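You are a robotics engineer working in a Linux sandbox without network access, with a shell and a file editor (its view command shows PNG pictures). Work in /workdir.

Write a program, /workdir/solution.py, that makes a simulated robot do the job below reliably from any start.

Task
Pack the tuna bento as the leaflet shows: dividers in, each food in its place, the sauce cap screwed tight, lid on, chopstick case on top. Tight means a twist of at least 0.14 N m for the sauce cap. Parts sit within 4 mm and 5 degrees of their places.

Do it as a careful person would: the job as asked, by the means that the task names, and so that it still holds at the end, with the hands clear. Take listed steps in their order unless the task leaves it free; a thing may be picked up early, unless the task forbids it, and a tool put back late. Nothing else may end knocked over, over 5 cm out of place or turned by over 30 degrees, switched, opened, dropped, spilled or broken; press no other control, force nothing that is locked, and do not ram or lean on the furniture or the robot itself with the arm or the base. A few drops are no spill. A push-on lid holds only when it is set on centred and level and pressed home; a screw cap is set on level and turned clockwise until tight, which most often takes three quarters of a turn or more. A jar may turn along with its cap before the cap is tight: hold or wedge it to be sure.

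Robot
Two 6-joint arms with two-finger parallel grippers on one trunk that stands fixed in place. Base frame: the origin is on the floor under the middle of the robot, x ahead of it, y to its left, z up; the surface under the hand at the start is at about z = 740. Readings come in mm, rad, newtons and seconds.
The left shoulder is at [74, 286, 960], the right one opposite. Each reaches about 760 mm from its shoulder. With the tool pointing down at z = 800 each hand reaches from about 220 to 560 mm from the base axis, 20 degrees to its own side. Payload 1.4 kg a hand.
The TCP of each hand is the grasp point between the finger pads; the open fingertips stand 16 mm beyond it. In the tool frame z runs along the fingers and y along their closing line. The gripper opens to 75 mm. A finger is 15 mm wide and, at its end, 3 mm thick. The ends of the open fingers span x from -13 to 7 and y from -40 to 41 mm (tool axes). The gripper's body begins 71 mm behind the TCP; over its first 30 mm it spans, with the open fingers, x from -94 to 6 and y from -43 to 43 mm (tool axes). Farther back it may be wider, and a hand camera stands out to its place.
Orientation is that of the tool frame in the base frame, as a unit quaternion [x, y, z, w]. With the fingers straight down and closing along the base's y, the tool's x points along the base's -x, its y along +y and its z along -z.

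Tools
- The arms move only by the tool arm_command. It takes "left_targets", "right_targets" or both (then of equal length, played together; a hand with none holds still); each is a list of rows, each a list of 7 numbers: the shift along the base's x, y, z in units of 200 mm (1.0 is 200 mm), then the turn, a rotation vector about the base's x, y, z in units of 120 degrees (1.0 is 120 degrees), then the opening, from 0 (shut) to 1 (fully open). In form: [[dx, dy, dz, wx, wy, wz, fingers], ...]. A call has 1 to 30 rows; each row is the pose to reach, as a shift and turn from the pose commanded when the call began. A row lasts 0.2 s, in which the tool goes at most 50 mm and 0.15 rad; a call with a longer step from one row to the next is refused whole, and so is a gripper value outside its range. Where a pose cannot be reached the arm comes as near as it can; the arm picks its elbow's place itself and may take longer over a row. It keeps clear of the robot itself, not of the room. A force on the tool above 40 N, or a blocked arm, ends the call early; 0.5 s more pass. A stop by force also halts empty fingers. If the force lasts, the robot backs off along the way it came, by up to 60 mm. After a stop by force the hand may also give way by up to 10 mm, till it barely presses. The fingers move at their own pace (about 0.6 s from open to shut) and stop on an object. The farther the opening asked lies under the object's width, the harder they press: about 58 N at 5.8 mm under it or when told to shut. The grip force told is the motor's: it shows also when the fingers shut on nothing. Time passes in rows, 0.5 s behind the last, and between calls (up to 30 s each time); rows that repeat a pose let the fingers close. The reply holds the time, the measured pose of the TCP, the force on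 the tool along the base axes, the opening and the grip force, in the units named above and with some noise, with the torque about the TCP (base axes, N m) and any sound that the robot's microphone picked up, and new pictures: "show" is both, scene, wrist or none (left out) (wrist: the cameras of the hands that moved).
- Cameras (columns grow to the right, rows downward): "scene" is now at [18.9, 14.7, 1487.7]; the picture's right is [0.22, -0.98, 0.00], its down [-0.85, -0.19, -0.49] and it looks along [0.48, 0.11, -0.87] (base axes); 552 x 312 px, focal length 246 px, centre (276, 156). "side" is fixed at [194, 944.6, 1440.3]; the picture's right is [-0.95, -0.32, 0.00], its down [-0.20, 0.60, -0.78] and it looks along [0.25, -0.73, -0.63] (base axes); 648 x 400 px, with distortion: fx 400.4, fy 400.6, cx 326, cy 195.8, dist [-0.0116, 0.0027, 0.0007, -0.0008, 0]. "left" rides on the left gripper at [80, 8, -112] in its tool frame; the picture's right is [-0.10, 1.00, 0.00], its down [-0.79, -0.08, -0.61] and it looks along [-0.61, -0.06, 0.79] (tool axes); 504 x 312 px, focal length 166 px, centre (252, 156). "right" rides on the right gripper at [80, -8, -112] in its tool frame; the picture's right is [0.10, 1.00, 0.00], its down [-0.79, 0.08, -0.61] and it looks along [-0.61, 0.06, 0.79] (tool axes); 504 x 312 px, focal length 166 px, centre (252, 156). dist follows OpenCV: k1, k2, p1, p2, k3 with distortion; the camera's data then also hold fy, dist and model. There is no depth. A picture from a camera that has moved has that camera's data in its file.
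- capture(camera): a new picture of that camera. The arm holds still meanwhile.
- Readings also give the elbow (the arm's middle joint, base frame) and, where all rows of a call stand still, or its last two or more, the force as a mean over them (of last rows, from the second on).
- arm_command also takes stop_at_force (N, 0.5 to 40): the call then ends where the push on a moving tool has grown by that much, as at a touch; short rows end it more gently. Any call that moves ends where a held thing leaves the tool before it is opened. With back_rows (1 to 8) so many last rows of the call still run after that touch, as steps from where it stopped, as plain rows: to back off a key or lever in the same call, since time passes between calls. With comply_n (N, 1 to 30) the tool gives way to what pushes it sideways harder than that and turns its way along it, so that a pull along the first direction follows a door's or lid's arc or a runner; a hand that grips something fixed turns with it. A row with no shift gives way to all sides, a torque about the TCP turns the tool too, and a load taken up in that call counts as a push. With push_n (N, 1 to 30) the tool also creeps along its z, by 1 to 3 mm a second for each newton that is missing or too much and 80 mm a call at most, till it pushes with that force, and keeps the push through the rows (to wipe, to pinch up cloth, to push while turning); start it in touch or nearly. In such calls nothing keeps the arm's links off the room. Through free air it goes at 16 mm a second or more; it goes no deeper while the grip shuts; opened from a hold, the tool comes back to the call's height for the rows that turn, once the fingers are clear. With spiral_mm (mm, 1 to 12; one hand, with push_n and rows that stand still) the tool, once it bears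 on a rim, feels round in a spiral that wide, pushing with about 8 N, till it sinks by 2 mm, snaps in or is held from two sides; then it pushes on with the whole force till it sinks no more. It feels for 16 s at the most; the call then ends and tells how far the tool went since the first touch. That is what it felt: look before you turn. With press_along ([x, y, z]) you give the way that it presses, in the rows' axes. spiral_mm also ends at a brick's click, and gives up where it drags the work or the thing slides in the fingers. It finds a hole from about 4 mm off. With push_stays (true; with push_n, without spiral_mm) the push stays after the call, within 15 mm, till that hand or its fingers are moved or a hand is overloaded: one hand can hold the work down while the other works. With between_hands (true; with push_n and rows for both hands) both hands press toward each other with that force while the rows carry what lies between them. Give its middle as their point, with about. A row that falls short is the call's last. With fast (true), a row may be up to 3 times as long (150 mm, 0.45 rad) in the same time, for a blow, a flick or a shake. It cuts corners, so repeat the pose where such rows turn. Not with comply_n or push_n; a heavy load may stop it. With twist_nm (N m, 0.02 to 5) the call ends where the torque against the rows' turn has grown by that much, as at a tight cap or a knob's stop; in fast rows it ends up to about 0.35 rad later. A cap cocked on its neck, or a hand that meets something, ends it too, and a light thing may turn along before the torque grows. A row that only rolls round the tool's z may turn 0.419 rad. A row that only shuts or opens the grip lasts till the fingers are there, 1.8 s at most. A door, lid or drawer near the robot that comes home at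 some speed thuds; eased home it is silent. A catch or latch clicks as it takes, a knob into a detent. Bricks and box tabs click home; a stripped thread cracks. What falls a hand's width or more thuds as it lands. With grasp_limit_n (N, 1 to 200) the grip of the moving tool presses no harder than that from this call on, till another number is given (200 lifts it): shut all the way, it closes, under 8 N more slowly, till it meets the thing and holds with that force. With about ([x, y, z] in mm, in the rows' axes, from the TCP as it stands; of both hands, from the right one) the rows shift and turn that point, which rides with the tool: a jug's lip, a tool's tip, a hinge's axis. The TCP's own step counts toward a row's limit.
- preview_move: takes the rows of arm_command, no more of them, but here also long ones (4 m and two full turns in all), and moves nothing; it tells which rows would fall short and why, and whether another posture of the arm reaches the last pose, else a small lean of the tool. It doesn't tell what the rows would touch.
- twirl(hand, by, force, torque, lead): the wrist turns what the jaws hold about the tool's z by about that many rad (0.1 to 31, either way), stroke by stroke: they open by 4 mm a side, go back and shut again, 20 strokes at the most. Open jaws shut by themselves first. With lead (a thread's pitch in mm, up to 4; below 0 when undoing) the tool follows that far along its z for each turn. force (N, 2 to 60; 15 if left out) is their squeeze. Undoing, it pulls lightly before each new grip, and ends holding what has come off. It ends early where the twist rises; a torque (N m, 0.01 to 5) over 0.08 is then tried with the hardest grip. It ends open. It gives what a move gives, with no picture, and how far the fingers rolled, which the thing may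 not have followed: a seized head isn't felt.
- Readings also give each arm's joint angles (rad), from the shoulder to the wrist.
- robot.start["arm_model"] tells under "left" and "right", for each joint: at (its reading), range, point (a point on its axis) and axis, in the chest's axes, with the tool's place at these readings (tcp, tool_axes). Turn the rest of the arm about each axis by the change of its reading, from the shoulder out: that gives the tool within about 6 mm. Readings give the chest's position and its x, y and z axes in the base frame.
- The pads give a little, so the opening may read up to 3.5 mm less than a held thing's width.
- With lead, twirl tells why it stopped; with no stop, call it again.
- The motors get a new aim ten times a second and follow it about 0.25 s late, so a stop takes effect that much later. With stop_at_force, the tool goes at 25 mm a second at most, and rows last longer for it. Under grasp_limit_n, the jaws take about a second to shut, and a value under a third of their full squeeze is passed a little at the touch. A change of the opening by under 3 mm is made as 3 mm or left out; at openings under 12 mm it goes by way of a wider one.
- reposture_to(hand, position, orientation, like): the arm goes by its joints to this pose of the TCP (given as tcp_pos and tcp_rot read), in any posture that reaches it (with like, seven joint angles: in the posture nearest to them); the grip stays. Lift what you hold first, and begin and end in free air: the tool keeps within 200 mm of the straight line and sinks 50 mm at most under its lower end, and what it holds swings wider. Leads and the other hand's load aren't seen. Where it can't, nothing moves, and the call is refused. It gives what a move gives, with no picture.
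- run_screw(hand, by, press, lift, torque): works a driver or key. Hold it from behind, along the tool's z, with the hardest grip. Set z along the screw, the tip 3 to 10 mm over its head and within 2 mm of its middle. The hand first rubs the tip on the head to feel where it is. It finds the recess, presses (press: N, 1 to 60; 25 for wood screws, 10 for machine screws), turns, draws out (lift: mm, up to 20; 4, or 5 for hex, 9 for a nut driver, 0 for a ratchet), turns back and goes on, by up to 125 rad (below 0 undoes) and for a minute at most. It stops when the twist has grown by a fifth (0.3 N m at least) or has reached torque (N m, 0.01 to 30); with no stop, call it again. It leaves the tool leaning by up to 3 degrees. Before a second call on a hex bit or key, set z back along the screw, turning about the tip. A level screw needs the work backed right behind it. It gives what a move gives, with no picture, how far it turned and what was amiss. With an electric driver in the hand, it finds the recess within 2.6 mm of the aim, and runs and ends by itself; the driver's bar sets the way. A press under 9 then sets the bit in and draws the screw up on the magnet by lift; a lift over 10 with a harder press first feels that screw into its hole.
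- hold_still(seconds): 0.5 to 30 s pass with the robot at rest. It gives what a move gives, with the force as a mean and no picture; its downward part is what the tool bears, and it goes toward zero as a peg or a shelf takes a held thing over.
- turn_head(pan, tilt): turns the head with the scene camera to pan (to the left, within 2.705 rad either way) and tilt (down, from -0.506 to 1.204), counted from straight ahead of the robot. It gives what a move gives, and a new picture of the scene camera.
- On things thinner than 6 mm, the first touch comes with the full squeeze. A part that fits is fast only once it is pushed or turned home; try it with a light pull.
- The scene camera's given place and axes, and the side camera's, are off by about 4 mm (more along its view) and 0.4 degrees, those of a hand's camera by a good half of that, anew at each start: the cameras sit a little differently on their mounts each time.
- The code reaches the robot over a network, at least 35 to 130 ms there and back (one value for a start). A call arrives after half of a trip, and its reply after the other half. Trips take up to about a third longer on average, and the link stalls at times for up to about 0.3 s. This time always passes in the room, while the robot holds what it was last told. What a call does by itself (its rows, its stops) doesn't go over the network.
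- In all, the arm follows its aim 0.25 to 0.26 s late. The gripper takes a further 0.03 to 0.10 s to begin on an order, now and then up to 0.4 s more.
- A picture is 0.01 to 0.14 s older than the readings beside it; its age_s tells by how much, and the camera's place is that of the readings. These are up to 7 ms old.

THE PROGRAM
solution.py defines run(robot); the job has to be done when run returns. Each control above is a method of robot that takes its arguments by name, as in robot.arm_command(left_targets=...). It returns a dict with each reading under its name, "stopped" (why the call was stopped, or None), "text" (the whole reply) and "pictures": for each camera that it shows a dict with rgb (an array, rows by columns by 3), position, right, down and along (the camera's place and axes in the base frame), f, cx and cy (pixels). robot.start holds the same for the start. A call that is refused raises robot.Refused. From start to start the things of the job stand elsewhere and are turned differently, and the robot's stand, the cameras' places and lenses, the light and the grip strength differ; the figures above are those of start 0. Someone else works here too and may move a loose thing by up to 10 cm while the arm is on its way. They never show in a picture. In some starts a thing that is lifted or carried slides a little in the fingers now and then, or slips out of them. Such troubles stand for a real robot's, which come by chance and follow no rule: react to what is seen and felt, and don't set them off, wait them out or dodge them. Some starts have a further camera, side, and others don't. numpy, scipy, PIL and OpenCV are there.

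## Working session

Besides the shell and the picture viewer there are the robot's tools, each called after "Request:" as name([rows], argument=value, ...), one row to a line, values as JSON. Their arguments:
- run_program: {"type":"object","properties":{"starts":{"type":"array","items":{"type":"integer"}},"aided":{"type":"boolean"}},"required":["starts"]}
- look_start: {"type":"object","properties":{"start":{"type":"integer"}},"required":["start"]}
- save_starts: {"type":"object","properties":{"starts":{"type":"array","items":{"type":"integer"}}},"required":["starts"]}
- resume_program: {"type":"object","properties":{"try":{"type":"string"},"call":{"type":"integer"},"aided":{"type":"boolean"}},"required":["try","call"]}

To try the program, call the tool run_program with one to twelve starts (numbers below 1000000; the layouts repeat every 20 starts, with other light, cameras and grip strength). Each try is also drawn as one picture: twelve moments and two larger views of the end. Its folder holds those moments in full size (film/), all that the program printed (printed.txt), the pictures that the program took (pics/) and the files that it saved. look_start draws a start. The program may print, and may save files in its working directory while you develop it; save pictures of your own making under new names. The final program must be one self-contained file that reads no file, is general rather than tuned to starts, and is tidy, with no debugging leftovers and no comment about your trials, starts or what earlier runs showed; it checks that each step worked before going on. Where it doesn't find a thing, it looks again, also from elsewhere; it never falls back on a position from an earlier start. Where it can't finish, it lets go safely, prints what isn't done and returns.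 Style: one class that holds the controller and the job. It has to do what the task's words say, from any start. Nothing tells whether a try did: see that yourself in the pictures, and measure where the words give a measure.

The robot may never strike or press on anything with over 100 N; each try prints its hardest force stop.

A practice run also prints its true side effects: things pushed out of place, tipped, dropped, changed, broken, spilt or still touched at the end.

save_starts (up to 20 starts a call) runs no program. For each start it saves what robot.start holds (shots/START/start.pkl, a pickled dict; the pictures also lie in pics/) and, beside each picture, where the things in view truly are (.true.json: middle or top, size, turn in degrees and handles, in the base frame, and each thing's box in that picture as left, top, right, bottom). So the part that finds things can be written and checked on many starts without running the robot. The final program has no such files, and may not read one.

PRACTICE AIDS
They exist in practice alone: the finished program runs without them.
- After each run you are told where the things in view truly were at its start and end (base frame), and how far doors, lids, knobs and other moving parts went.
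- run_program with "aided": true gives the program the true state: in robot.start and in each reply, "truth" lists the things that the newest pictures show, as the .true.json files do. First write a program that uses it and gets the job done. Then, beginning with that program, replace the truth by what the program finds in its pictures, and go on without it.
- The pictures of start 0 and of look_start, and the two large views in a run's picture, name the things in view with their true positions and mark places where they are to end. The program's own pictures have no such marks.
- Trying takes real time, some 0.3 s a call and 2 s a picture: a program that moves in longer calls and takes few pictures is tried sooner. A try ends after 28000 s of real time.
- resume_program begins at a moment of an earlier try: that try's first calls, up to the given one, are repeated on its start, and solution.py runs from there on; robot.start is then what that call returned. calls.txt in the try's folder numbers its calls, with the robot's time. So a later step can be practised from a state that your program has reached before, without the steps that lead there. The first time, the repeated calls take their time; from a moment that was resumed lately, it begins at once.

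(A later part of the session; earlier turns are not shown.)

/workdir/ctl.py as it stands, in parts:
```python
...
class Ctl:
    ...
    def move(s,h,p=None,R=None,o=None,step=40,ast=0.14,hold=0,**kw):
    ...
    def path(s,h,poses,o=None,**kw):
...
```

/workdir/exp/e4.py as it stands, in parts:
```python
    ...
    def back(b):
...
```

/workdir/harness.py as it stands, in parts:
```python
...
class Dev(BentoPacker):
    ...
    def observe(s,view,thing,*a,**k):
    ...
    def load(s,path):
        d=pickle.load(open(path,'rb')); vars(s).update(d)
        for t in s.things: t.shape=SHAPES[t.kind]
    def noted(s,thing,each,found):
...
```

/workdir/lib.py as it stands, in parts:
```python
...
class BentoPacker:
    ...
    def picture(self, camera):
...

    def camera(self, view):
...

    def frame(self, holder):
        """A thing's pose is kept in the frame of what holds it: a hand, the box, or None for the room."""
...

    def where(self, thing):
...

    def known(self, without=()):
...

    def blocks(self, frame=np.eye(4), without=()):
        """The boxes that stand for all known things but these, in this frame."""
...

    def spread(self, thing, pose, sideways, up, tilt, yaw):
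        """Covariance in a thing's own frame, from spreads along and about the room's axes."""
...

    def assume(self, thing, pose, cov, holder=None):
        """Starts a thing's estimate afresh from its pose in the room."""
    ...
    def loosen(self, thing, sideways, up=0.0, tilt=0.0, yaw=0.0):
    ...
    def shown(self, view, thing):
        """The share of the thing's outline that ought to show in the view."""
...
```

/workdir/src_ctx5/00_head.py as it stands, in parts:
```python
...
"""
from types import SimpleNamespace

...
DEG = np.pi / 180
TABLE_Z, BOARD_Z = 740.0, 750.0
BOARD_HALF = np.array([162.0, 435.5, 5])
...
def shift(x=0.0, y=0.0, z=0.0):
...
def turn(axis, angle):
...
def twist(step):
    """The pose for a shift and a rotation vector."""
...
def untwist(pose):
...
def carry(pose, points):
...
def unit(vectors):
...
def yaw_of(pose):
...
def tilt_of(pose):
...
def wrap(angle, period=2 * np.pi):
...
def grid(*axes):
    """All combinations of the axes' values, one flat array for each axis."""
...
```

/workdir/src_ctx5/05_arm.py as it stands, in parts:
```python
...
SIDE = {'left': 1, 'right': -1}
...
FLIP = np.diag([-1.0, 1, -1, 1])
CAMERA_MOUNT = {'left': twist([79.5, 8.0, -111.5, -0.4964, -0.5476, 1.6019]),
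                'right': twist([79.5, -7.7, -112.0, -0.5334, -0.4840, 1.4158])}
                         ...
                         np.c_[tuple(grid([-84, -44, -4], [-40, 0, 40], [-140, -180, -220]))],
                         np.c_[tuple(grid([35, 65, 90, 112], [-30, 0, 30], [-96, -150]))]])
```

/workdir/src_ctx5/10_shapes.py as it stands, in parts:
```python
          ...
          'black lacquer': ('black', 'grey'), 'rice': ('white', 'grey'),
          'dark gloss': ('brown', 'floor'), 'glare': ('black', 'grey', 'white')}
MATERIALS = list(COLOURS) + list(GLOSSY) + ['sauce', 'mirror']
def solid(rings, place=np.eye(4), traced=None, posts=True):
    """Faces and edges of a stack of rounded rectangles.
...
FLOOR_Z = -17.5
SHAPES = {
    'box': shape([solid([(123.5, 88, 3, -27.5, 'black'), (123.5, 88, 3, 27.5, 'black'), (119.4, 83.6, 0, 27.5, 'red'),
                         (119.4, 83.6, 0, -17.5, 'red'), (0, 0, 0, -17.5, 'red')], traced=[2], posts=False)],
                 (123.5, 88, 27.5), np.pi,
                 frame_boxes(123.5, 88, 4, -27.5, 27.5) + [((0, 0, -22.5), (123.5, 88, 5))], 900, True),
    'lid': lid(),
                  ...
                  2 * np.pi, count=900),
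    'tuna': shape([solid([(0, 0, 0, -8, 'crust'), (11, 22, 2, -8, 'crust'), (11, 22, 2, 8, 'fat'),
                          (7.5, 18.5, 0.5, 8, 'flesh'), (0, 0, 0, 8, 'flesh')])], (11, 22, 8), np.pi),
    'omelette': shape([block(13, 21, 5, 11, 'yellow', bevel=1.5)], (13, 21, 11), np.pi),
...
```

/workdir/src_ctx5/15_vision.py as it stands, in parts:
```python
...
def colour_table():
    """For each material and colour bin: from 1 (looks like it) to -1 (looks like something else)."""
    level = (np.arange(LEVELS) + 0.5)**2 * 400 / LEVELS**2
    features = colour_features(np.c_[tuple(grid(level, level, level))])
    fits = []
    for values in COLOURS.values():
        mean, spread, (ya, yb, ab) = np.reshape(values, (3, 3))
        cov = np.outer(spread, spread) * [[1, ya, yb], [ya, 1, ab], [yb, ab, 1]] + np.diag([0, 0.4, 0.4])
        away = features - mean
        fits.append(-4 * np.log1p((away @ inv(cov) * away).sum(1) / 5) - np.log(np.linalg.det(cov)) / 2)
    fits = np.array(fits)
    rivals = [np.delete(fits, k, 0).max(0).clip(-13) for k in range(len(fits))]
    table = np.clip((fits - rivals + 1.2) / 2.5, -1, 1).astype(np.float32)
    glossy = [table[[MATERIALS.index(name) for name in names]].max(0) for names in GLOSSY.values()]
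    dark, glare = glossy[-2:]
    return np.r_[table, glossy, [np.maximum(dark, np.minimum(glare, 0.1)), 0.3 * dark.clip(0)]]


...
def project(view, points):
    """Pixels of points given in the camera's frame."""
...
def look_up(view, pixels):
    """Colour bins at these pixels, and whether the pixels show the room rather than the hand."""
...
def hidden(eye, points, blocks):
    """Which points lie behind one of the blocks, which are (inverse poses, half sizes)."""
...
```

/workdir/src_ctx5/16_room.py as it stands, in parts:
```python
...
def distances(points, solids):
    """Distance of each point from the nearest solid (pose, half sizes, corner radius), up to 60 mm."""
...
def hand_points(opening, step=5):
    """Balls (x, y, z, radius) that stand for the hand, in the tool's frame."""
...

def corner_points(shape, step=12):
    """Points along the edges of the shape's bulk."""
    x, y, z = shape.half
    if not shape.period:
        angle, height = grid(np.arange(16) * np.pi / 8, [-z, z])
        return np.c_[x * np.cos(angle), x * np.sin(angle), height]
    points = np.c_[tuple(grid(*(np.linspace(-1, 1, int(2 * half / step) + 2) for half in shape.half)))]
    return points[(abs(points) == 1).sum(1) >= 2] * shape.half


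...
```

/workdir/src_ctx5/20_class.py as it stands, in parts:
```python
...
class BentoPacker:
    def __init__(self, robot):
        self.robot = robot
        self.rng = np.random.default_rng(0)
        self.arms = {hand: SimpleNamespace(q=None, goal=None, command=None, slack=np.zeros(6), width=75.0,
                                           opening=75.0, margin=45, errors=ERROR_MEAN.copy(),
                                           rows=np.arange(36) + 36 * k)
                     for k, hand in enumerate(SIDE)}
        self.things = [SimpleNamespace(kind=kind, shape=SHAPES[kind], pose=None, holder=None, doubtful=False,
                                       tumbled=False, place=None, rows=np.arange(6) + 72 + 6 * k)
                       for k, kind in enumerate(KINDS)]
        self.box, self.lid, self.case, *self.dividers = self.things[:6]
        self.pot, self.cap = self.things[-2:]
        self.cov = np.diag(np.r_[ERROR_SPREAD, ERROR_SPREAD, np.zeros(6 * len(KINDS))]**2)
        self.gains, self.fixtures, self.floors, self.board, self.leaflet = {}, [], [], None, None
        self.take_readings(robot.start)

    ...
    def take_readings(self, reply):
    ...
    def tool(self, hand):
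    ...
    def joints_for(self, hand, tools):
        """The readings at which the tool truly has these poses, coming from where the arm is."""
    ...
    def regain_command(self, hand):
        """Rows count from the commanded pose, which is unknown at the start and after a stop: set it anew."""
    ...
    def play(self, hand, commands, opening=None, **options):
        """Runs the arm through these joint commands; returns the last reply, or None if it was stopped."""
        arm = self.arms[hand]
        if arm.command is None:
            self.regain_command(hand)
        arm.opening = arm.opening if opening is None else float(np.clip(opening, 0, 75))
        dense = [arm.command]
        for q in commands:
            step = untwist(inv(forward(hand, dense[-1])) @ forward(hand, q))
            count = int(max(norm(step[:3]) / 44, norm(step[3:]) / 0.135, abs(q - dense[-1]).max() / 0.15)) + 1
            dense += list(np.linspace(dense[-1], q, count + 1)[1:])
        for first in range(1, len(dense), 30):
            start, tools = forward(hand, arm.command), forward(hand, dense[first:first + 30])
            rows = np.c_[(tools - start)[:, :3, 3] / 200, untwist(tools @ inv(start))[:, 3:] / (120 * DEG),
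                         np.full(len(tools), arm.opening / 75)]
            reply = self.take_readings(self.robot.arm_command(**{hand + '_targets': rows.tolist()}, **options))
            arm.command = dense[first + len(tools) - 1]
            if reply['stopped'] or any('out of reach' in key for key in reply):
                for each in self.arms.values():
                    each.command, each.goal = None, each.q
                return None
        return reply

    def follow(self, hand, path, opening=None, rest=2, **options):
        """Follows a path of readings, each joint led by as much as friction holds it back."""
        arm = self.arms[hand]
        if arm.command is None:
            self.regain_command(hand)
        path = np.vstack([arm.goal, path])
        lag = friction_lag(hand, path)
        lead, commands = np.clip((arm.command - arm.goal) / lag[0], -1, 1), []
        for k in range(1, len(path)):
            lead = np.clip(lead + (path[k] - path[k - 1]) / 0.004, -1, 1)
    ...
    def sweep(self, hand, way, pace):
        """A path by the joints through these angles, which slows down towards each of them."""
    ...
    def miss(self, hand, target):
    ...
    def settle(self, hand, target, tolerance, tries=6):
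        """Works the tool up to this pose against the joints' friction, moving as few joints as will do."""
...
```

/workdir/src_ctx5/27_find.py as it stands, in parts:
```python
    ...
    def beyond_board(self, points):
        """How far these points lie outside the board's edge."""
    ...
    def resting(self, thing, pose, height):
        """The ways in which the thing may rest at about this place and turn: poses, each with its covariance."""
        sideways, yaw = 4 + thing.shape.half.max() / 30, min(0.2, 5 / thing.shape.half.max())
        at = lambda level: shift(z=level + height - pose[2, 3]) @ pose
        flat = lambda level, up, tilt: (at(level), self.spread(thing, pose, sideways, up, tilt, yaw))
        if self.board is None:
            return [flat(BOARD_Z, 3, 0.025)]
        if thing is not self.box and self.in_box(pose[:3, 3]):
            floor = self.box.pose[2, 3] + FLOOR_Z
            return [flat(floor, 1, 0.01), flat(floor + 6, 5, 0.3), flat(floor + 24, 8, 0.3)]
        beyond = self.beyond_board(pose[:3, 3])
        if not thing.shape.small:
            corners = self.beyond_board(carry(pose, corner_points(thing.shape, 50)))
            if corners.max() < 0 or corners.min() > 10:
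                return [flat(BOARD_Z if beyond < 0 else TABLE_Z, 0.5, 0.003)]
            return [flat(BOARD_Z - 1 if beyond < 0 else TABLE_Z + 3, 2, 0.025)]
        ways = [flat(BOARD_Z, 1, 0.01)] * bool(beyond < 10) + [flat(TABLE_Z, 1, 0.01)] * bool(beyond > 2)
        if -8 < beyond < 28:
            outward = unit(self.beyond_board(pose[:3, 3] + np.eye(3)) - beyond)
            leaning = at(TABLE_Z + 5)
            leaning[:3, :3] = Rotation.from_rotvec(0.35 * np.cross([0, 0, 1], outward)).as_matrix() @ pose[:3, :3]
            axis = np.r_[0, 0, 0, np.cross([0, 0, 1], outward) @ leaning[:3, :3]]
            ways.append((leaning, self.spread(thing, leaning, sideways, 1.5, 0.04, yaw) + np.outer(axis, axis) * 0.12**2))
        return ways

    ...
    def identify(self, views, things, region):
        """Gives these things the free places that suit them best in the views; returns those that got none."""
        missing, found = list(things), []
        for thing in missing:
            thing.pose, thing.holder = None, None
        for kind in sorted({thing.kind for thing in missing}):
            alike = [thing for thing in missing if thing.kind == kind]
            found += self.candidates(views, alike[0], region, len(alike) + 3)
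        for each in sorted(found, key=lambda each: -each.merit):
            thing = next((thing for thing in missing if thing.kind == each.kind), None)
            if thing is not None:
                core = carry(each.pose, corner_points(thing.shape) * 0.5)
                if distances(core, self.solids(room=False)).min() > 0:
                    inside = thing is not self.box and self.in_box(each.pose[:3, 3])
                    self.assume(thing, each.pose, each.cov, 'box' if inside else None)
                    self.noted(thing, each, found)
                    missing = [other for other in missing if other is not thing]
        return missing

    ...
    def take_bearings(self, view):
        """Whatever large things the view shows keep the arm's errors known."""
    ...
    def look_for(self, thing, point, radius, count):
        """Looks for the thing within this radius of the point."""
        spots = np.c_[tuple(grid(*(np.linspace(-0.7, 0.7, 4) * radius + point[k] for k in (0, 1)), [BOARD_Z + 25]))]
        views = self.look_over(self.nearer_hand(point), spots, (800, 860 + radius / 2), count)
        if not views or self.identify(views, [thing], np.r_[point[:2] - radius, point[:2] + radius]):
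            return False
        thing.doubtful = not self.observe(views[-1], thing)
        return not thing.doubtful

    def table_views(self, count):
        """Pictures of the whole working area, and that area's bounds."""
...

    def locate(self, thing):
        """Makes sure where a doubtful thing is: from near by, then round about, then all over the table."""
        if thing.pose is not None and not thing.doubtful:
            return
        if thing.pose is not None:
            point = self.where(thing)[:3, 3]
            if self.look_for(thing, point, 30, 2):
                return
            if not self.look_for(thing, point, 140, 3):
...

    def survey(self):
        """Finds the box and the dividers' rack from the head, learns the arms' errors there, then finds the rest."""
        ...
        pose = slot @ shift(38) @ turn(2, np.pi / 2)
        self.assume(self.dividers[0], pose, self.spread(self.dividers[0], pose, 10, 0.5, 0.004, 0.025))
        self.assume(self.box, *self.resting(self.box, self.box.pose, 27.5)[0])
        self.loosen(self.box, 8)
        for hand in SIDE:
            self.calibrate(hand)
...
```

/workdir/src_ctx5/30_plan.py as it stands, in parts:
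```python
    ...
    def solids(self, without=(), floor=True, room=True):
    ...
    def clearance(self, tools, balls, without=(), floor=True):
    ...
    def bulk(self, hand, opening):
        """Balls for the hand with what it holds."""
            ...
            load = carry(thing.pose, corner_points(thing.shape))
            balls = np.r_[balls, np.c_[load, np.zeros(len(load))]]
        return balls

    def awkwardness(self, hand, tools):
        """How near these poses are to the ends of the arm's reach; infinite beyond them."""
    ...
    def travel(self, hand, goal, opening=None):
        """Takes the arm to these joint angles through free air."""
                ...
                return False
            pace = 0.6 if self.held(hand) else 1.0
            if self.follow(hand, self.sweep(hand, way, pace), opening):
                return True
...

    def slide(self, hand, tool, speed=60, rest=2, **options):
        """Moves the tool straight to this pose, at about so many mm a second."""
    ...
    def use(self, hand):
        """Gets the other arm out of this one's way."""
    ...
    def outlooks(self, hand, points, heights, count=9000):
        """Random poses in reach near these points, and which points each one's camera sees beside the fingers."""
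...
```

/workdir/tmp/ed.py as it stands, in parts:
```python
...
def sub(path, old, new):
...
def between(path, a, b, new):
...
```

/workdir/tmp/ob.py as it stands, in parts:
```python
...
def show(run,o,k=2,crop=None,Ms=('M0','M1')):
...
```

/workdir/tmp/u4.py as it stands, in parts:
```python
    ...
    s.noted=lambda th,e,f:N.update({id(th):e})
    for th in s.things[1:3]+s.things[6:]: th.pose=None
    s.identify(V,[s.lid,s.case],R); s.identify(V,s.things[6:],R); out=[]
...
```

View /workdir/tmp/a.png

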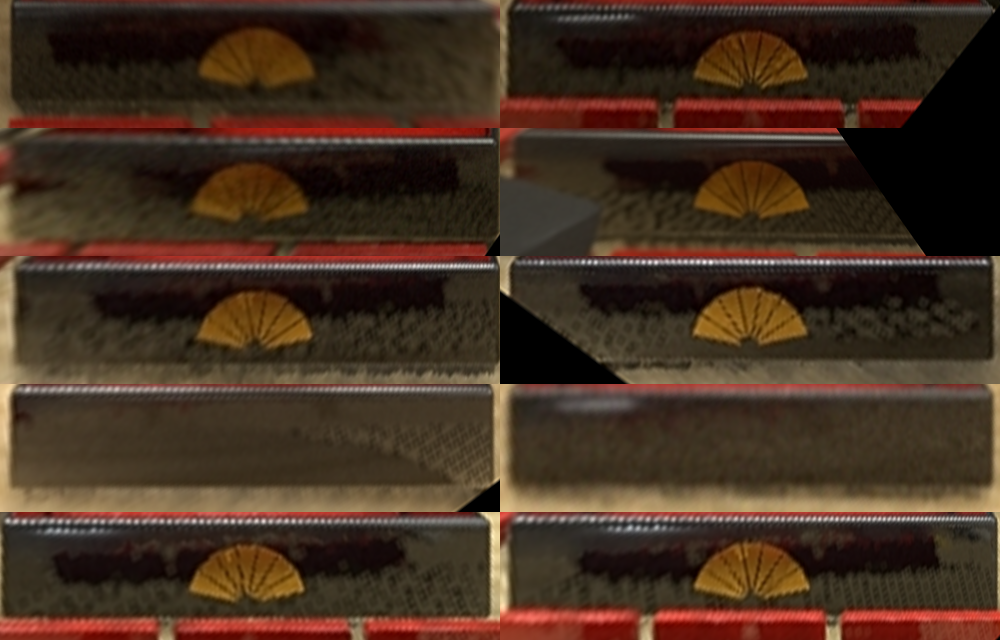

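```bash
cd /workdir; cat > src/18_grips.py <<'E'
# ---------------------------------------------------------------- grips and places

HOVER = 55.0
FINE = np.array([1.0, 1.0, 1.5, 0.02, 0.02, 0.02])
PITCHES = np.array([-45, -35, -25, -16, -8, 0, 8, 16, 25, 33, 40, 45, 49]) * DEG
# Where things are taken if not across their middle: x, y, z, the hand's heading, width, depth of the tips, cost.
HANDLES = {
    'box': [(0, y, 20, heading, 4.6, 16, 0) for y in (-85.8, 85.8) for heading in (0, 180)]
    + [(x, y, 20, heading, 4.6, 16, 0.8) for x in (-121.5, 121.5) for y in (-25, 25) for heading in (90, 270)],
    'long divider': [(34, 0, 13, 180, 5, 16, 0), (-34, 0, 13, 0, 5, 16, 0)],
    'short divider': [(x, 0, 13, heading, 5, 16, 0.5 * ((x > 0) == (heading == 0)))
                      for x in (-24, 24) for heading in (0, 180)],
    'lid': [(0, 0, 5, heading, 33, 3.5, 0) for heading in (0, 180)]
    + [(0, y, 5, heading, 3.6, 3.5, 3) for y in (-14.7, 14.7) for heading in (0, 180)],
    'case': [(x, 0, 0, heading, 22, depth, cost) for heading in (0, 180)
             for x, depth, cost in ((0, 4.5, 0), (0, -4.5, 1.2), (-60, 4.5, 0.8), (60, 4.5, 0.8))],
}
SQUEEZE = {'box': 58, 'long divider': 58, 'short divider': 58, 'lid': 30, 'case': 25, 'pot': 15, 'cap': 30,
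           'closed pot': 30}
SOFT_SQUEEZE = 4
# The leaflet's places: x to the right and y to the back for someone who faces the gold fan, and the turn.
PLACES = {'long divider': [(0, 0, 0)], 'short divider': [(-40.2, 0, 90), (40.2, 0, 90)],
          'tuna': [(-24.5, 43, 0), (24.5, 43, 0), (0, 43, 0)], 'omelette': [(64, 43, 0), (98, 43, 0)],
          'rice ball': [(-99, 43, 0), (-63, 43, 0)], 'ginger cup': [(18.75, -43, 0)], 'bean cup': [(-18.75, -43, 0)],
          'roll': [(-99, -43, 0), (-63, -43, 0)], 'pot': [(81, -43, 0)]}
LID_PLACE, CASE_PLACE = shift(z=32.5), shift(z=40.5)


def resting_frame(shape, pose):
    """The turn, in a thing's own frame, whose z is the axis that points most nearly up."""
    up = pose[2, :3]
    if abs(up[2]) > norm(up[:2]):
        return turn(1, np.pi * (up[2] < 0))
    heading = np.arctan2(up[1], up[0])
    return turn(2, np.round(heading / (np.pi / 2)) * np.pi / 2 if shape.period else heading) @ turn(1, np.pi / 2)


def grip_table(kind, pose, rough):
    """Grips on a thing as the tool's poses in its frame, then the same once the pads have set it square between
    them, their widths and their costs.  Rough grips come at it askew."""
    shape = SHAPES[kind]
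    rest = resting_frame(shape, pose) if shape.small else np.eye(4)
    half = abs(rest[:3, :3].T) @ shape.half if shape.period else np.roll(shape.half, int(abs(rest[2, 2]) < 0.5))
    circular = not shape.period and abs(rest[2, 2]) > 0.5
    handles = HANDLES.get(kind)
    if kind == 'closed pot' and circular:
        handles = [(0, 0, half[2] - 4.8, heading, 38.8, 3.5, 0) for heading in range(0, 360, 15)]
    if handles is None:
        handles, deepest = [], max(half[2] - 4.5, 3)
        for heading in range(0, 360, 15 if circular else 90):
            length, width = half[:2] if heading % 180 == 0 else half[1::-1]
            for along in (0, -12, 12) if rough and length > 21 else (0,):
                handles += [(along * np.cos(heading * DEG), along * np.sin(heading * DEG), 0, heading, 2 * width,
                             depth, 0.05 * abs(along) + 0.1 * (deepest - depth)) for depth in {deepest, 3, 0.5}]
    skews = [0, -0.2, 0.2, -0.4, 0.4] if rough and shape.small and not circular else [0]
    inclines = [0, -0.13, 0.13, -0.26, 0.26] + [-0.42, 0.42] * shape.small if rough else [0]
    row, pitch, skew, incline = grid(np.arange(len(handles)), PITCHES, skews, inclines)
    x, y, z, heading, width, depth, cost = np.array(handles)[row].T
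    anchor = rest @ shift(x, y, z) @ turn(2, heading * DEG)
    hand = turn(1, pitch) @ FLIP @ shift(2.5, 0, depth - 16)
    return (anchor @ turn(2, skew) @ turn(0, incline) @ hand, anchor @ hand, width,
            cost + 1.2 * abs(pitch) + 4 * abs(skew) + 6 * abs(incline))


def backed(tools, distance):
    """The tool's poses drawn upward by this distance, in the plane of its fingers."""
    way = unit([0, 0, 1] - tools[..., :3, 1] * tools[..., 2:3, 1]) * np.asarray(distance)[..., None]
    return shift(*np.moveaxis(way, -1, 0)) @ tools


E
cat > src/35_hands.py <<'E'

    def set_room(self, rack):
        """The board, the table, the leaflet and the wall, by the pose of the long divider's place in the rack."""
        rack = shift(*rack[:2, 3], BOARD_Z + 17) @ turn(2, yaw_of(rack))
        self.board = rack @ shift(57, 4.5, -22)
        self.floors = [(self.board, BOARD_HALF, 0), (shift(0, 0, TABLE_Z - 50), np.array([2e3, 2e3, 50]), 0)]
        self.fixtures = [(rack @ shift(x, y, -12), np.array([8.0, 7, 5]), 0)
                         for x, span in ((0, 70), (-38, 49), (-76, 49)) for y in (-span, span)]
        self.leaflet = (rack @ shift(278, 0, -27) @ turn(1, 28 * DEG) @ shift(10, 0, 165), np.array([10.0, 235, 140]), 0)
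        self.fixtures += [self.leaflet, (rack @ shift(0, -800, 0), np.array([900.0, 100, 900]), 0),
                          (shift(0, 0, 700), np.array([165.0, 480, 195]), 0)]
        self.fixtures += [(shift(x, y, 900), np.array([radius, radius, height]), radius)
                          for x, y, radius, height in ((60, 300, 75.0, 140), (60, -300, 75.0, 140), (0, 0, 60.0, 700))]

    # ------------------------------------------------------------ choosing grips and spots

    def crowding(self, tools, widths, thing):
        """How hard it is for the open hand to get to these poses round the thing, and the best openings for it."""
        slack, balls = np.array([[10], [7], [4]]), hand_points(0)
        openings = np.minimum(widths + 2 * slack + np.zeros(len(tools)), 75)
        points = balls[:, :3] + FINGER_SIDES[:, None] * [0, 0.5, 0] * openings[..., None, None]
        ways = backed(tools, np.array([0, 8, 20, 36])[:, None, None])
        gaps = (distances(carry(ways, points), self.solids([thing])) - balls[:, 3]).min((0, -1))
        costs = np.where(gaps > 0.5, 0.3 * (5 - gaps).clip(0) + 0.08 * (10 - slack), np.inf)
        return costs.min(0), openings[costs.argmin(0), np.arange(len(tools))]

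    def grips(self, hand, thing, rough):
        """The grips that this hand can take on the thing, about in the order of their cost."""
        if thing.holder in SIDE:
            if thing.holder == hand:
                yield SimpleNamespace(held=inv(thing.pose), width=self.arms[hand].width, least=0, cost=0)
            return
        pose = self.where(thing)
        poses, held, widths, least = grip_table(thing.kind, pose, rough)
        least = least + self.awkwardness(hand, pose @ poses)
        least[np.isinf(self.awkwardness(hand, backed(pose @ poses, HOVER)))] = np.inf
        order = np.argsort(least)[:np.isfinite(least).sum()]
        for first in range(0, len(order), 50):
            some = order[first:first + 50]
            for k, cost, opening in zip(some, *self.crowding(pose @ poses[some], widths[some], thing)):
                if np.isfinite(cost):
                    yield SimpleNamespace(pose=poses[k], held=held[k], width=widths[k], opening=opening,
                                          least=least[k], cost=least[k] + cost)

    def plan(self, hand, thing, goals, rough=False, bound=np.inf):
        """The cheapest way to take the thing and set it down at one of the poses that goals(grip) offers."""
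        best = None
        for grip in islice(self.grips(hand, thing, rough), 600):
            if grip.least >= bound:
                break
            poses, costs = goals(grip)
            tools = poses @ grip.held
            costs = costs + grip.cost + self.awkwardness(hand, tools)
            some = np.argsort(costs)[:min(8, (costs < bound).sum())]
            if len(some):
                costs = (costs[some] + self.crowding(tools[some], grip.width, thing)[0]
                         + 0.3 * self.awkwardness(hand, shift(z=HOVER) @ tools[some]))
                if costs.min() < bound:
                    bound = costs.min()
                    best = SimpleNamespace(hand=hand, grip=grip, goal=poses[some[costs.argmin()]], cost=bound)
        return best

    def seats(self, thing):
        """The goals that put the thing in its place in the box."""
        poses = self.where(self.box) @ thing.place @ turn(2, np.arange(0, 2 * np.pi, thing.shape.period or np.pi / 12))
        return lambda grip: (poses, 0)

    def stands(self, thing, up):
        """The goals that stand a small thing on the board for the left hand, with this axis of it upward."""
        spots = carry(self.board, np.c_[tuple(grid(np.arange(-138, 139, 12), np.arange(-410, 411, 12), [5]))])
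        room = distances(spots + [0, 0, 6], self.solids([thing], floor=False))
        costs = (norm(spots[:, :2] - [60, 300], axis=1) - 400).clip(0) / 60 + (48 - room).clip(0) / 8
        costs = np.where(room > 32, costs, np.inf)
        if thing.holder != 'left':
            costs += (norm(spots[:, :2] - [60, -300], axis=1) - 440).clip(0) / 80
        chosen = []
        while len(chosen) < 14 and np.isfinite(costs.min()):
            chosen.append(np.r_[spots[costs.argmin()], costs.min()])
            costs[norm(spots - chosen[-1][:3], axis=1) < 35] = np.inf
        x, y, z, costs = np.reshape(chosen, (-1, 4)).T[..., None]
        heading, pitch = grid(np.arange(18) * np.pi / 9, PITCHES)
        tools, corners = turn(2, heading) @ turn(1, pitch) @ FLIP, corner_points(thing.shape)

        def goals(grip):
            turns = tools @ inv(grip.held)
            turns[:, :3, 3] = 0
            lean = np.arccos((turns[:, 2, :3] @ up).clip(-1, 1))
            turns, lean = turns[lean < 0.42], lean[lean < 0.42]
            poses = shift(x, y, z - carry(turns, corners)[..., 2].min(1)) @ turns
            return poses.reshape(-1, 4, 4), (costs + 6 * lean).ravel()

        return goals

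    def flat_poses(self, thing, ys):
        """Poses in which a large thing lies level with the board, about the left arm."""
        x, y, yaw = grid(np.arange(-130, 131, 15), ys, np.arange(12) * np.pi / 12)
        return self.board @ shift(x, y, 5 + thing.shape.half[2]) @ turn(2, yaw)

    def footprint(self, thing, poses):
        x, y, z = thing.shape.half
        return carry(poses, np.c_[tuple(grid(np.linspace(-x, x, 13), np.linspace(-y, y, int(y / 10) + 2), [7 - z]))])

    def sidings(self, thing, taken):
        """The goals that lay the lid or the case out of the way, clear of a box at the pose taken."""
        poses = self.flat_poses(thing, np.arange(-150, 640, 15))
        poses = poses[np.isfinite(self.awkwardness('left', poses @ turn(1, 0.3) @ FLIP))
                      | np.isfinite(self.awkwardness('left', poses @ turn(2, np.pi) @ turn(1, 0.3) @ FLIP))]
        points = self.footprint(thing, poses)
        room = distances(points, self.solids([thing, self.box], floor=False)).min(1)
        boxes = distances(points, [(pose, self.box.shape.half, 0) for pose in (taken, self.where(self.box))]).min(1)
        local = carry(inv(self.board), points)
        on_table = (local[..., 0].min(1) > -185) & (local[..., 1].max(1) < 730)
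        beyond = self.beyond_board(points)
        costs = (35 - np.minimum(room, boxes)).clip(0) / 15 + 1.5 * ((beyond.max(1) > 0) & (beyond.min(1) < 8))
        poses[beyond.min(1) > 8, 2, 3] += TABLE_Z - BOARD_Z
        keep = on_table & (room > 12) & (boxes > 18)
        poses, costs = poses[keep], costs[keep]
        return lambda grip: (np.r_[poses, poses @ turn(2, np.pi)], np.r_[costs, costs])

    def box_costs(self, poses):
        """How hard it would be for the left hand to fill a box at these poses."""
        u, v, heading = np.array([(u, v, heading) for v in (-43, 43) for u, heading in (
            (-99, 0), (-63, np.pi), (63, 0), (99, np.pi))]).T
        tools = poses[:, None, None] @ shift(u, v) @ turn(2, heading) @ turn(1, np.array([[0], [0.2], [-0.2]])) @ FLIP
        costs = self.awkwardness('left', tools) + [[0], [0.5], [0.5]]
        across = poses[:, None, None] @ shift([-40, 40], 0, 13) @ turn(2, np.array([[1], [-1]]) * np.pi / 2) @ FLIP
        costs = np.c_[costs.min(1), self.awkwardness('left', across).min(1)].clip(0, 8)
        return 2 * costs.mean(1) + costs.max(1)

    # ------------------------------------------------------------ taking and setting down

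    def confirm(self, view, thing):
        """Observes the thing, allowing for a small shift if it isn't where it was."""
        if self.observe(view, thing):
            return True
        before, size = self.cov.copy(), thing.shape.half.max()
        self.loosen(thing, 5, 2, 2 / size, 4 / size)
        if self.observe(view, thing):
            return True
        self.cov = before
        return False

    def look(self, hand, needed=(), others=()):
        """Takes a picture in which the needed things have to be seen; the others are observed if they show."""
        view = self.picture(hand)
        for thing in others:
            if self.shown(view, thing) > 0.4:
                self.confirm(view, thing)
        for thing in needed:
            if not self.confirm(view, thing):
                thing.doubtful = True
                raise RuntimeError(f'the {thing.kind} is not where it was')
        return view

    def look_round(self, view, point, without):
        """Checks on the small things near this point."""
        for thing in self.known(without):
            if thing.shape.small and thing.holder not in SIDE and norm(self.where(thing)[:2, 3] - point[:2]) < 85:
                if self.shown(view, thing) > 0.85 and not self.confirm(view, thing) and thing.holder is None:
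                    thing.doubtful = True

    def aim(self, hand, target, watch, tolerance=FINE, looks=3):
        """Brings the tool to target(), looking anew at the watched things after each move."""
        self.look(hand, others=watch)
        for _ in range(looks):
            if abs(self.miss(hand, target()) / tolerance).max() < 1.2:
                break
            self.settle(hand, target(), tolerance)
            self.look(hand, others=watch)

    def reach(self, hand, tool, opening=None):
        self.use(hand)
        if not self.travel(hand, self.joints_for(hand, tool), opening):
            raise RuntimeError(f'the {hand} hand finds no free way')

    def approach(self, hand, tool, speed=50):
        if not self.slide(hand, tool, speed):
            raise RuntimeError(f'the {hand} hand was stopped on its way')

    def withdraw(self, hand, distance=HOVER):
        if not self.slide(hand, backed(self.tool(hand), distance)):
            self.slide(hand, backed(self.tool(hand), distance / 2) @ shift(z=-distance / 2))

    def fingers(self, hand, opening, **options):
        arm = self.arms[hand]
        if arm.command is None:
            self.regain_command(hand)
        self.play(hand, [arm.command] * 3, opening, **options)
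        return arm.width

    def grasp(self, hand, thing, grip):
        """Closes on the thing; its pose is from now on kept in the tool's frame."""
        arm, askew = self.arms[hand], abs(untwist(inv(grip.pose) @ grip.held)[3:])
        width = self.fingers(hand, 0, grasp_limit_n=SQUEEZE.get(thing.kind, SOFT_SQUEEZE))
        if not max(grip.width - 5, 0.8) < width < grip.width + 3.5 + 25 * askew.sum():
            self.fingers(hand, grip.opening)
            thing.doubtful = True
            raise RuntimeError(f'the fingers did not close on the {thing.kind} as they should')
        slip = untwist(inv(self.tool(hand)) @ self.where(thing) @ grip.pose) * [1, 0, 1, 0, 1, 0]
        pose = twist(slip) @ inv(grip.held)
        lever = np.eye(6)
        lever[:3, 3:] = np.cross(pose[:3, 3], np.eye(3))
        lever = np.kron(np.eye(2), pose[:3, :3].T) @ lever
        wobble = np.array([0.025, 0.05 if thing.shape.small else 0.03, 0.015]) + 0.7 * askew
        cov = lever @ np.diag(np.square([1.5, 0.5, 1.5, *wobble])) @ lever.T
        if not thing.shape.period:
            cov[5], cov[:, 5] = 0, 0
        self.assume(thing, self.tool(hand) @ pose, cov, hand)
        arm.hold, arm.hold_cov = max(grip.width - 7, 0.7), cov

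    def pick(self, thing, way):
        hand, grip = way.hand, way.grip
        if thing.holder == hand:
            return
        at = lambda up: backed(self.where(thing) @ grip.pose, up)
        watch = [self.box] * (thing.holder == 'box') + [thing]
        self.reach(hand, at(HOVER), grip.opening)
        fresh, self.examined = self.examined is thing, None
        view = self.look(hand, watch[:-1] if fresh else watch, watch[-1:] * fresh)
        self.look_round(view, self.where(thing)[:3, 3], [thing])
        if np.isinf(self.crowding(at(0)[None], grip.width, thing)[0] + self.awkwardness(hand, at(0))):
            raise RuntimeError(f'the {thing.kind} has to be taken another way')
        top = carry(self.where(thing), corner_points(thing.shape))[:, 2].max()
        near = min(top + 7 - (at(0) @ [0, 0, 16, 1])[2], HOVER - 10)
        self.approach(hand, at(near))
        self.aim(hand, lambda: at(near), watch, FINE * max(1, (grip.opening - grip.width) / 9))
        self.approach(hand, at(0), 40)
        self.aim(hand, lambda: at(0), watch, FINE * 1.3, 2)
        self.grasp(hand, thing, grip)
        self.withdraw(hand, HOVER + 25 * (thing is self.box))
        self.look_at_load(hand)

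    def look_at_load(self, hand, needed=()):
        """Things may slide in the fingers on the way: sees anew how the held one lies."""
        thing = self.held(hand)
        self.cov[np.ix_(thing.rows, thing.rows)] += self.arms[hand].hold_cov
        return self.look(hand, needed, [thing])

    def over(self, hand, goal, holder, up):
        """The tool's pose that holds its load this far over a goal, given in the holder's frame."""
        return self.frame(holder) @ shift(z=up) @ goal @ inv(self.held(hand).pose)

    def release(self, hand, goal, holder, sideways):
        """Lets go of the load, which is taken to come to rest level at about the goal, and draws back."""
        thing, arm = self.held(hand), self.arms[hand]
        cost, opening = self.crowding(self.tool(hand)[None] @ shift(z=-2), arm.width, thing)
        pose, goal = self.where(thing), self.frame(holder) @ goal
        rest = resting_frame(thing.shape, goal)
        level = turn(2, yaw_of(pose @ rest)) @ inv(rest)
        floor = carry(goal, corner_points(thing.shape))[:, 2].min()
        pose = shift(*pose[:2, 3], floor - carry(level, corner_points(thing.shape))[:, 2].min()) @ level
        size = thing.shape.half.max()
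        self.assume(thing, pose, self.spread(thing, pose, sideways, 1.2, 0.6 / size, sideways / size), holder)
        self.fingers(hand, opening[0] if np.isfinite(cost[0]) else arm.width + 7)
        self.withdraw(hand)

    def set_down(self, hand, goal):
        """Sets the load down on the board or the table."""
        thing = self.held(hand)
        self.reach(hand, self.over(hand, goal, None, HOVER + 25 * (thing is self.box)))
        self.take_bearings(self.look_at_load(hand))
        self.approach(hand, self.over(hand, goal, None, 8))
        if thing is not self.box:
            self.settle(hand, self.over(hand, goal, None, 8), FINE * [3, 3, 1.3, 3, 3, 3])
        self.approach(hand, self.over(hand, goal, None, -3 * (thing is self.box)), 25)
        self.release(hand, goal, None, 4)
        if not thing.shape.small:
            pose = self.where(thing)
            self.assume(thing, *self.resting(thing, pose, thing.shape.half[2])[0])
        thing.doubtful = not self.confirm(self.picture(hand), thing)

E
cat > src/40_job.py <<'E'
    # ------------------------------------------------------------ putting things in their places

    def sits(self, thing):
        if thing.holder != 'box' or thing.doubtful:
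            return False
        off = inv(thing.place) @ thing.pose
        turned = abs(wrap(yaw_of(off), thing.shape.period)) if thing.shape.period else 0
        return norm(off[:3, 3]) < 2.8 and max(tilt_of(off), turned) < 3.5 * DEG

    def leeway(self, thing, goal, reach, heights):
        """The goal, shifted along the box by up to this much to where the thing has most room on its way down."""
        steps = np.linspace(-reach, reach, 17)
        poses = self.where(self.box) @ shift(steps, 0, np.array(heights)[:, None]) @ goal
        room = distances(carry(poses, corner_points(thing.shape)), self.solids([thing], floor=False)).min((0, 2))
        return shift(steps[np.argmax(np.minimum(room, 5) - 0.1 * abs(steps))]) @ goal

    def come_over(self, thing, goal, up):
        """Brings the load to this height over its goal in the box, and aims it there."""
        self.reach('left', self.over('left', goal, 'box', max(up + 10, 62)))
        view = self.look_at_load('left', [self.box])
        self.look_round(view, (self.where(self.box) @ goal)[:3, 3], [thing])
        self.approach('left', self.over('left', goal, 'box', up))
        self.aim('left', lambda: self.over('left', goal, 'box', up), [self.box, thing])

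    def lay_in(self, thing, goal):
        """Sets a food, a cup or the pot on the floor of the box."""
        entry = self.leeway(thing, goal, 8, [8, 25, 42])
        self.come_over(thing, entry, 38)
        goal = self.leeway(thing, goal, 1.0, [8])
        self.approach('left', self.over('left', self.leeway(thing, goal, 8, [8, 25]), 'box', 3.5), 35)
        self.aim('left', lambda: self.over('left', goal, 'box', 3.5), [self.box, thing])
        self.approach('left', self.over('left', goal, 'box', -0.5), 15)
        self.release('left', goal, 'box', 1.5)

    def height_over(self, thing, goal):
        """How far the load's highest corner is from being down at the goal."""
        self.look_at_load('left', [self.box])
        corners = corner_points(thing.shape)
        return (carry(inv(self.where(self.box)) @ self.where(thing), corners) - carry(goal, corners))[:, 2].max()

    def work_in(self, thing, goal, push, slop):
        """Lowers a close fit by this much beyond its goal, and wiggles it while it catches on an edge."""
        self.approach('left', self.over('left', goal, 'box', -push), 25)
        for size in (1.5, 2.5, 3.5):
            self.loosen(self.box, 1, 0, 0, 0.01)
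            height = self.height_over(thing, goal)
            if height < slop:
                return
            phase = np.linspace(0, 4 * np.pi, 25)
            goals = shift(size * np.sin(phase), size * np.sin(1.5 * phase)) @ goal @ turn(2, size / 200 * np.sin(2 * phase))
            self.follow('left', self.joints_for('left', self.over('left', goals, 'box', min(height - 12, 10) - push)))
            self.approach('left', self.over('left', goal, 'box', -push), 25)
        if self.height_over(thing, goal) > slop:
            raise RuntimeError(f'the {thing.kind} does not go in')

    def slot_in(self, divider, goal):
        self.come_over(divider, goal, 52)
        self.approach('left', self.over('left', goal, 'box', 38), 25)
        self.aim('left', lambda: self.over('left', goal, 'box', 38), [self.box, divider], FINE * [0.8, 0.6, 1, 1, 0.6, 0.4])
        self.work_in(divider, goal, 6, 4)
        self.approach('left', self.over('left', goal, 'box', 0), 25)
        self.release('left', goal, 'box', 1)

    def press_on(self, lid, goal):
        self.come_over(lid, goal, 11)
        self.aim('left', lambda: self.over('left', goal, 'box', 11), [self.box, lid], FINE * [0.5, 0.5, 1, 0.5, 0.4, 0.3])
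        self.work_in(lid, goal, 12, 3)
        self.approach('left', self.over('left', goal, 'box', -48), 30)
        self.approach('left', self.over('left', goal, 'box', 0), 50)
        self.release('left', goal, 'box', 1)

    def lay_on(self, case, goal):
        self.come_over(case, goal, 17)
        self.work_in(case, goal, 2, 4)
        self.release('left', goal, 'box', 1)

    # ------------------------------------------------------------ getting things within reach

    def stage(self, thing):
        """Stands a small thing where the left hand can take it: upright if that can be done, else as it lies."""
        lying = resting_frame(thing.shape, self.where(thing))[:3, 2]
        for up, rough in ((np.array([0, 0, 1.0]), False), (lying, True)):
            goals = self.stands(thing, up)
            ways = [way for way in (self.plan(hand, thing, goals, rough, 14 if rough else 7) for hand in SIDE) if way]
            if ways:
                way = min(ways, key=lambda way: way.cost)
                self.pick(thing, way)
                way = self.plan(way.hand, thing, self.stands(thing, up)) or way
                return self.set_down(way.hand, way.goal)
        thing.doubtful = thing.holder not in SIDE
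        raise RuntimeError(f'no hand can take the {thing.kind}')

    def shove_aside(self, thing, goals):
        """Carries a large thing to one of the goals."""
        way = self.plan('left', thing, goals, True)
        if way is None:
            thing.doubtful = thing.holder not in SIDE
            raise RuntimeError(f'the {thing.kind} cannot be moved')
        self.pick(thing, way)
        self.set_down('left', (self.plan('left', thing, goals) or way).goal)

    def place_box(self):
        """One step towards having the box where the left hand reaches all of it; True once it is there."""
        self.clear_doubts([self.box, self.lid, self.case])
        poses = self.flat_poses(self.box, np.arange(-150, 360, 15))
        poses = np.r_[[self.where(self.box)], poses[norm(poses[:, :2, 3] - [60, 300], axis=1) < 470]]
        points = self.footprint(self.box, poses)
        movable = [self.case, self.lid]
        room = distances(points, self.solids([self.box] + movable, floor=False)).min(1)
        in_way = np.array([distances(points, [(self.where(thing), thing.shape.half, 0)]).min(1) < 14 for thing in movable])
        costs = self.box_costs(poses) + (self.beyond_board(points).max(1) + 5).clip(0) / 12
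        costs[0] -= 1.2 if self.box.holder is None else -np.inf
        costs[1:] += (np.where(room > 22, (35 - room).clip(0) / 15, np.inf) + [0.6, 1.0] @ in_way)[1:]
        best = costs.argmin()
        if best and in_way[:, best].any():
            thing = self.held('left') or movable[in_way[:, best].argmax()]
            self.shove_aside(thing, self.sidings(thing, poses[best]))
        elif best:
            good = (costs < costs[best] + 0.5) & ~in_way.any(0) & (np.arange(len(poses)) > 0)
            goals = np.r_[poses[good], poses[good] @ turn(2, np.pi)], 3 * np.tile(costs[good] - costs[best], 2)
            self.shove_aside(self.box, lambda grip: goals)
        return not best

    def face_fan(self):
        """Turns the box's frame so that its front is the wall with the gold fan."""
        x, z = grid(np.r_[-12:13:4, -60:-39:4, 40:61:4], np.arange(-2, 11, 3))
        towards = np.sign((inv(self.box.pose) @ [60, 300, 0, 1])[1])
        points = carry(self.box.pose, np.c_[x, np.full(len(x), 88.5 * towards), z])
        tools, shows = self.outlooks('left', points, (810, 930), 30000)
        eyes = (tools @ CAMERA_MOUNT['left'])[:, :3, 3]
        rays = eyes - points.mean(0)
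        worth = shows.all(1) * towards * (rays @ self.box.pose[:3, 1]) / norm(rays, axis=1)**2
        for k in np.argsort(-worth)[:min(60, (worth > 0).sum())]:
            clear = self.clearance(tools[k], self.bulk('left', 75)) > 20
            if clear and not hidden(eyes[k], points, self.blocks(without=[self.box])).any():
                self.reach('left', tools[k], 75)
                view = self.look('left', [self.box])
                pixels = project(view, carry(inv(self.camera(view)), points))
                if look_up(view, pixels)[1].mean() > 0.9:
                    gold = cv2.remap(view.colour, *pixels.T[:, None].astype(np.float32), cv2.INTER_LINEAR)[0, :, 1]
                    fan = np.median(gold[abs(x) < 20]) - np.median(gold[abs(x) > 20]) > 25
                    self.front = turn(2, np.pi * (fan == (towards > 0)))
                    return True
        return False

    # ------------------------------------------------------------ the job

    def clear_doubts(self, needed):
        for thing in needed:
            self.locate(thing)
        for thing in self.known():
            if thing.doubtful:
                with suppress(RuntimeError):
                    self.locate(thing, far=False)

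    def advance(self, thing, fit):
        """One step that takes the thing nearer to its place; True once it is there."""
        self.clear_doubts([self.box, thing])
        if self.sits(thing):
            return True
        way = self.plan('left', thing, self.seats(thing), not thing.shape.small, 5 if thing.shape.small else np.inf)
        if way is None and thing.shape.small:
            self.stage(thing)
        elif way is None:
            thing.doubtful = thing.holder not in SIDE
            raise RuntimeError(f'the {thing.kind} cannot be taken to its place')
        else:
            self.pick(thing, way)
            way = self.plan('left', thing, self.seats(thing)) or way
            fit(thing, inv(self.where(self.box)) @ way.goal)
            self.look('left', [self.box, thing])
        return self.sits(thing)

    def attempt(self, name, step, *arguments):
        """Repeats a step until it reports success, backing off after each setback."""
        for _ in range(10):
            try:
                if step(*arguments):
                    return
            except RuntimeError as setback:
                print(f'{name}: {setback}')
                self.back_off()
        raise RuntimeError(f'{name} did not succeed')

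    def back_off(self):
        for hand in SIDE:
            if self.tool(hand)[2, 3] < BOARD_Z + 85:
                with suppress(RuntimeError):
                    self.withdraw(hand)

    def pack(self, kind, fit):
        """Puts all things of a kind in their places, the nearest first."""
        for x, y, yaw in PLACES[kind]:
            free = [thing for thing in self.things if thing.kind == kind and thing.place is None]
            thing = max(free, key=lambda thing: -1e3 if thing.pose is None else self.where(thing)[1, 3] - self.where(thing)[0, 3])
            thing.place = self.front @ shift(x, y, FLOOR_Z + thing.shape.half[2]) @ turn(2, yaw * DEG)
            self.attempt(f'placing a {kind}', self.advance, thing, fit)
E
python - <<'E'
import sys; sys.path.insert(0,'tmp')
from ed import *
sub('src/00_head.py','from types import','from contextlib import suppress\nfrom itertools import islice\nfrom types import')
sub('src/05_arm.py',"""                         np.c_[tuple(grid([35, 65, 90, 112], [-30, 0, 30], [-96, -150]))]])
""","""                         np.c_[tuple(grid([30, 55, 75], [-22, 0, 22], [-104, -150]))],
                         [(x, y, z) for x, z in ((92, -105), (104, -120), (104, -150)) for y in (-22, 0, 22)]])
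""")
sub('src/16_room.py',"def corner_points","""FINGER_SIDES = np.sign(hand_points(1)[:, 1]) * (hand_points(1)[:, 3] == 0)


def corner_points""")
sub('src/20_class.py',"opening=75.0, margin=45,","opening=75.0, margin=45, hold=0, hold_cov=None,")
sub('src/20_class.py',"        self.take_readings(robot.start)","        self.front, self.examined = np.eye(4), None\n        self.take_readings(robot.start)")
sub('src/20_class.py',"""                    each.command, each.goal = None, each.q
                return None
        return reply
""","""                    each.command, each.goal = None, each.q
                reply = None
                break
        self.check_hold(hand)
        return reply

    def check_hold(self, hand):
        arm, thing = self.arms[hand], self.held(hand)
        if thing is not None and arm.width < arm.hold:
            self.assume(thing, self.where(thing), np.eye(6))
            thing.doubtful = thing.tumbled = True
            raise RuntimeError(f'the {thing.kind} slipped out of the fingers')
""")
sub('src/30_plan.py',"""            pace = 0.6 if self.held(hand) else 1.0
            if self.follow(hand, self.sweep(hand, way, pace), opening):""","""            pace, opening = (0.6, None) if self.held(hand) else (1.0, opening)
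            if self.follow(hand, self.sweep(hand, way, pace), opening):""")
sub('src/30_plan.py',"np.c_[load, np.zeros(len(load))]]","np.c_[load, np.full(len(load), 12 * (thing is self.box))]]")
between('src/27_find.py',"    def locate(self, thing):","    def survey",'''    def locate(self, thing, far=True):
        """Makes sure where a doubtful thing is: from near by, then round about, then all over the table."""
        if thing.holder in SIDE or thing.pose is not None and not thing.doubtful:
            return
        if thing.pose is not None:
            point = self.where(thing)[:3, 3]
            if self.look_for(thing, point, 30, 2):
                return
            if not self.look_for(thing, point, 140, 3):
                thing.pose = None
        for _ in range(2):
            if thing.pose is None and far:
                views, region = self.table_views(5)
                self.identify(views, [thing], region)
            if thing.pose is not None and self.look_for(thing, self.where(thing)[:3, 3], 30, 2):
                return
            thing.pose = None
        raise RuntimeError(f'the {thing.kind} is not to be found')

''')
sub('src/27_find.py',"""        thing.doubtful = not self.observe(views[-1], thing)
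        return not thing.doubtful""","""        thing.doubtful, self.examined = not any(self.observe(view, thing) for view in views[::-1]), thing
        return not thing.doubtful""")
sub('src/27_find.py',"""            thing.pose, thing.holder = None, None
        for kind""","""            if thing.pose is not None:
                thing.heading = self.where(thing)[:3, 0]
            thing.pose, thing.holder = None, None
        for kind""")
sub('src/27_find.py',"""                    self.assume(thing, each.pose, each.cov, 'box' if inside else None)
""","""                    flip = turn(2, thing.shape.period * (each.pose[:3, 0] @ thing.heading < 0))
                    axes = np.kron(np.eye(2), flip[:3, :3])
                    self.assume(thing, each.pose @ flip, axes.T @ each.cov @ axes, 'box' if inside else None)
""")
sub('src/20_class.py',"tumbled=False, place=None,","tumbled=False, place=None, heading=np.zeros(3),\n                                      ")
sub('src/27_find.py',"pose, 10, 0.5, 0.004, 0.025))","pose, 9, 0.5, 0.004, 0.02))")
sub('src/27_find.py',"""        self.assume(self.box, *self.resting(self.box, self.box.pose, 27.5)[0])
        self.loosen(self.box, 8)
""","""        self.assume(self.box, *self.resting(self.box, self.box.pose, 27.5)[0])
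        self.loosen(self.box, 3)
""")
sub('src/27_find.py',"""        if -8 < beyond < 28:""","""        if -20 < beyond < 30:""")
sub('src/27_find.py',"bool(beyond < 10) + [flat(TABLE_Z, 1, 0.01)] * bool(beyond > 2)","bool(beyond < 20) + [flat(TABLE_Z, 1, 0.01)] * bool(beyond > -8)")
sub('src/10_shapes.py',"'dark gloss':","'glazed flesh': ('flesh', 'pink'), 'glazed fat': ('fat', 'white'),\n          'seared': ('crust', 'brown', 'floor'), 'dark gloss':")
sub('src/10_shapes.py',"""solid([(0, 0, 0, -8, 'crust'), (11, 22, 2, -8, 'crust'), (11, 22, 2, 8, 'fat'),
                          (7.5, 18.5, 0.5, 8, 'flesh'), (0, 0, 0, 8, 'flesh')])]""","""solid([(0, 0, 0, -8, 'seared'), (11, 22, 2, -8, 'seared'), (11, 22, 2, 8, 'glazed fat'),
                          (7.5, 18.5, 0.5, 8, 'glazed flesh'), (0, 0, 0, 8, 'glazed flesh')])]""")
sub('src/15_vision.py',"0.3 * dark.clip(0)","0.6 * dark.clip(0)")
E
./build.sh lib; sed -i 's/\[-8:\]/[-(10 if sys.argv[1]=="024" else 8):]/; s/for th in s.things\[1:3\]+s.things\[6:\]: th.pose=None/for th in s.things[1:3]+s.things[6:]: th.pose=None; th.tumbled=False/' tmp/u4.py; sed -i 's/for t in s.things: t.shape=SHAPES\[t.kind\]/for t in s.things: t.shape=SHAPES[t.kind]; vars(t).setdefault("heading",np.zeros(3))/' tmp/rp.py harness.py; (python tmp/u4.py 024 0 > tmp/o0.txt & python tmp/u4.py 024 1 > tmp/o1.txt; wait); cat tmp/o0.txt tmp/o1.txt
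```

```text
10 | lid off 4 tilt 1/0 yaw 1 (0.33 0.85) | case 0 (0.61 0.94) | pot 22 (0.62 0.41) | cap 0 (0.99 0.96) | 11s
12 | case 0 (0.50 0.75) | bean cup off 3 tilt 27/0 yaw 0 (0.98 0.90) | pot 0 (0.52 0.51) | cap 0 (0.99 0.86) | 10s
14 | case 0 (0.64 0.95) | omelette off 3 tilt 18/0 yaw 4 (0.98 0.72) | rice ball off 5 tilt 19/0 yaw 6 (0.68 0.83) | ginger cup off 7 tilt 15/25 yaw 0 (0.93 0.96) | pot 0 (0.66 0.60) | cap 0 (0.72 1.00) | 11s
16 | case 0 (0.43 0.82) | tuna off 429 tilt 90/90 yaw 2 (0.90 0.32) | rice ball off 3 tilt 13/0 yaw 2 (0.76 0.94) | pot 0 (0.71 0.75) | cap 0 (0.99 0.99) | 11s
18 | case 0 (0.58 0.95) | omelette off 2 tilt 0/0 yaw 11 (0.95 0.81) | omelette off 6 tilt 17/0 yaw 4 (0.95 0.82) | pot 0 (0.64 0.56) | cap 0 (0.97 1.00) | 10s
11 | lid off 22 tilt 0/0 yaw 3 (0.34 0.82) | case 0 (0.60 0.73) | pot 24 (0.77 0.61) | cap 0 (0.80 0.99) | 10s
13 | case 0 (0.62 0.79) | omelette off 4 tilt 16/0 yaw 7 (0.97 0.78) | pot 0 (0.54 0.56) | cap 0 (0.99 0.94) | 11s
15 | case 0 (0.59 0.96) | omelette off 13 tilt 0/0 yaw 6 (0.96 0.94) | rice ball off 2 tilt 12/0 yaw 3 (0.76 0.93) | pot 0 (0.38 0.40) | cap 0 (0.99 1.00) | 11s
17 | case 0 (0.42 0.84) | roll off 6 tilt 17/0 yaw 0 (0.67 0.98) | pot 0 (0.53 0.70) | cap 0 (0.99 1.00) | 11s
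19 | lid off 6 tilt 1/0 yaw 0 (0.38 0.90) | case 0 (0.58 0.80) | pot 0 (0.50 0.57) | cap 21 (0.99 0.95) | 10s
```

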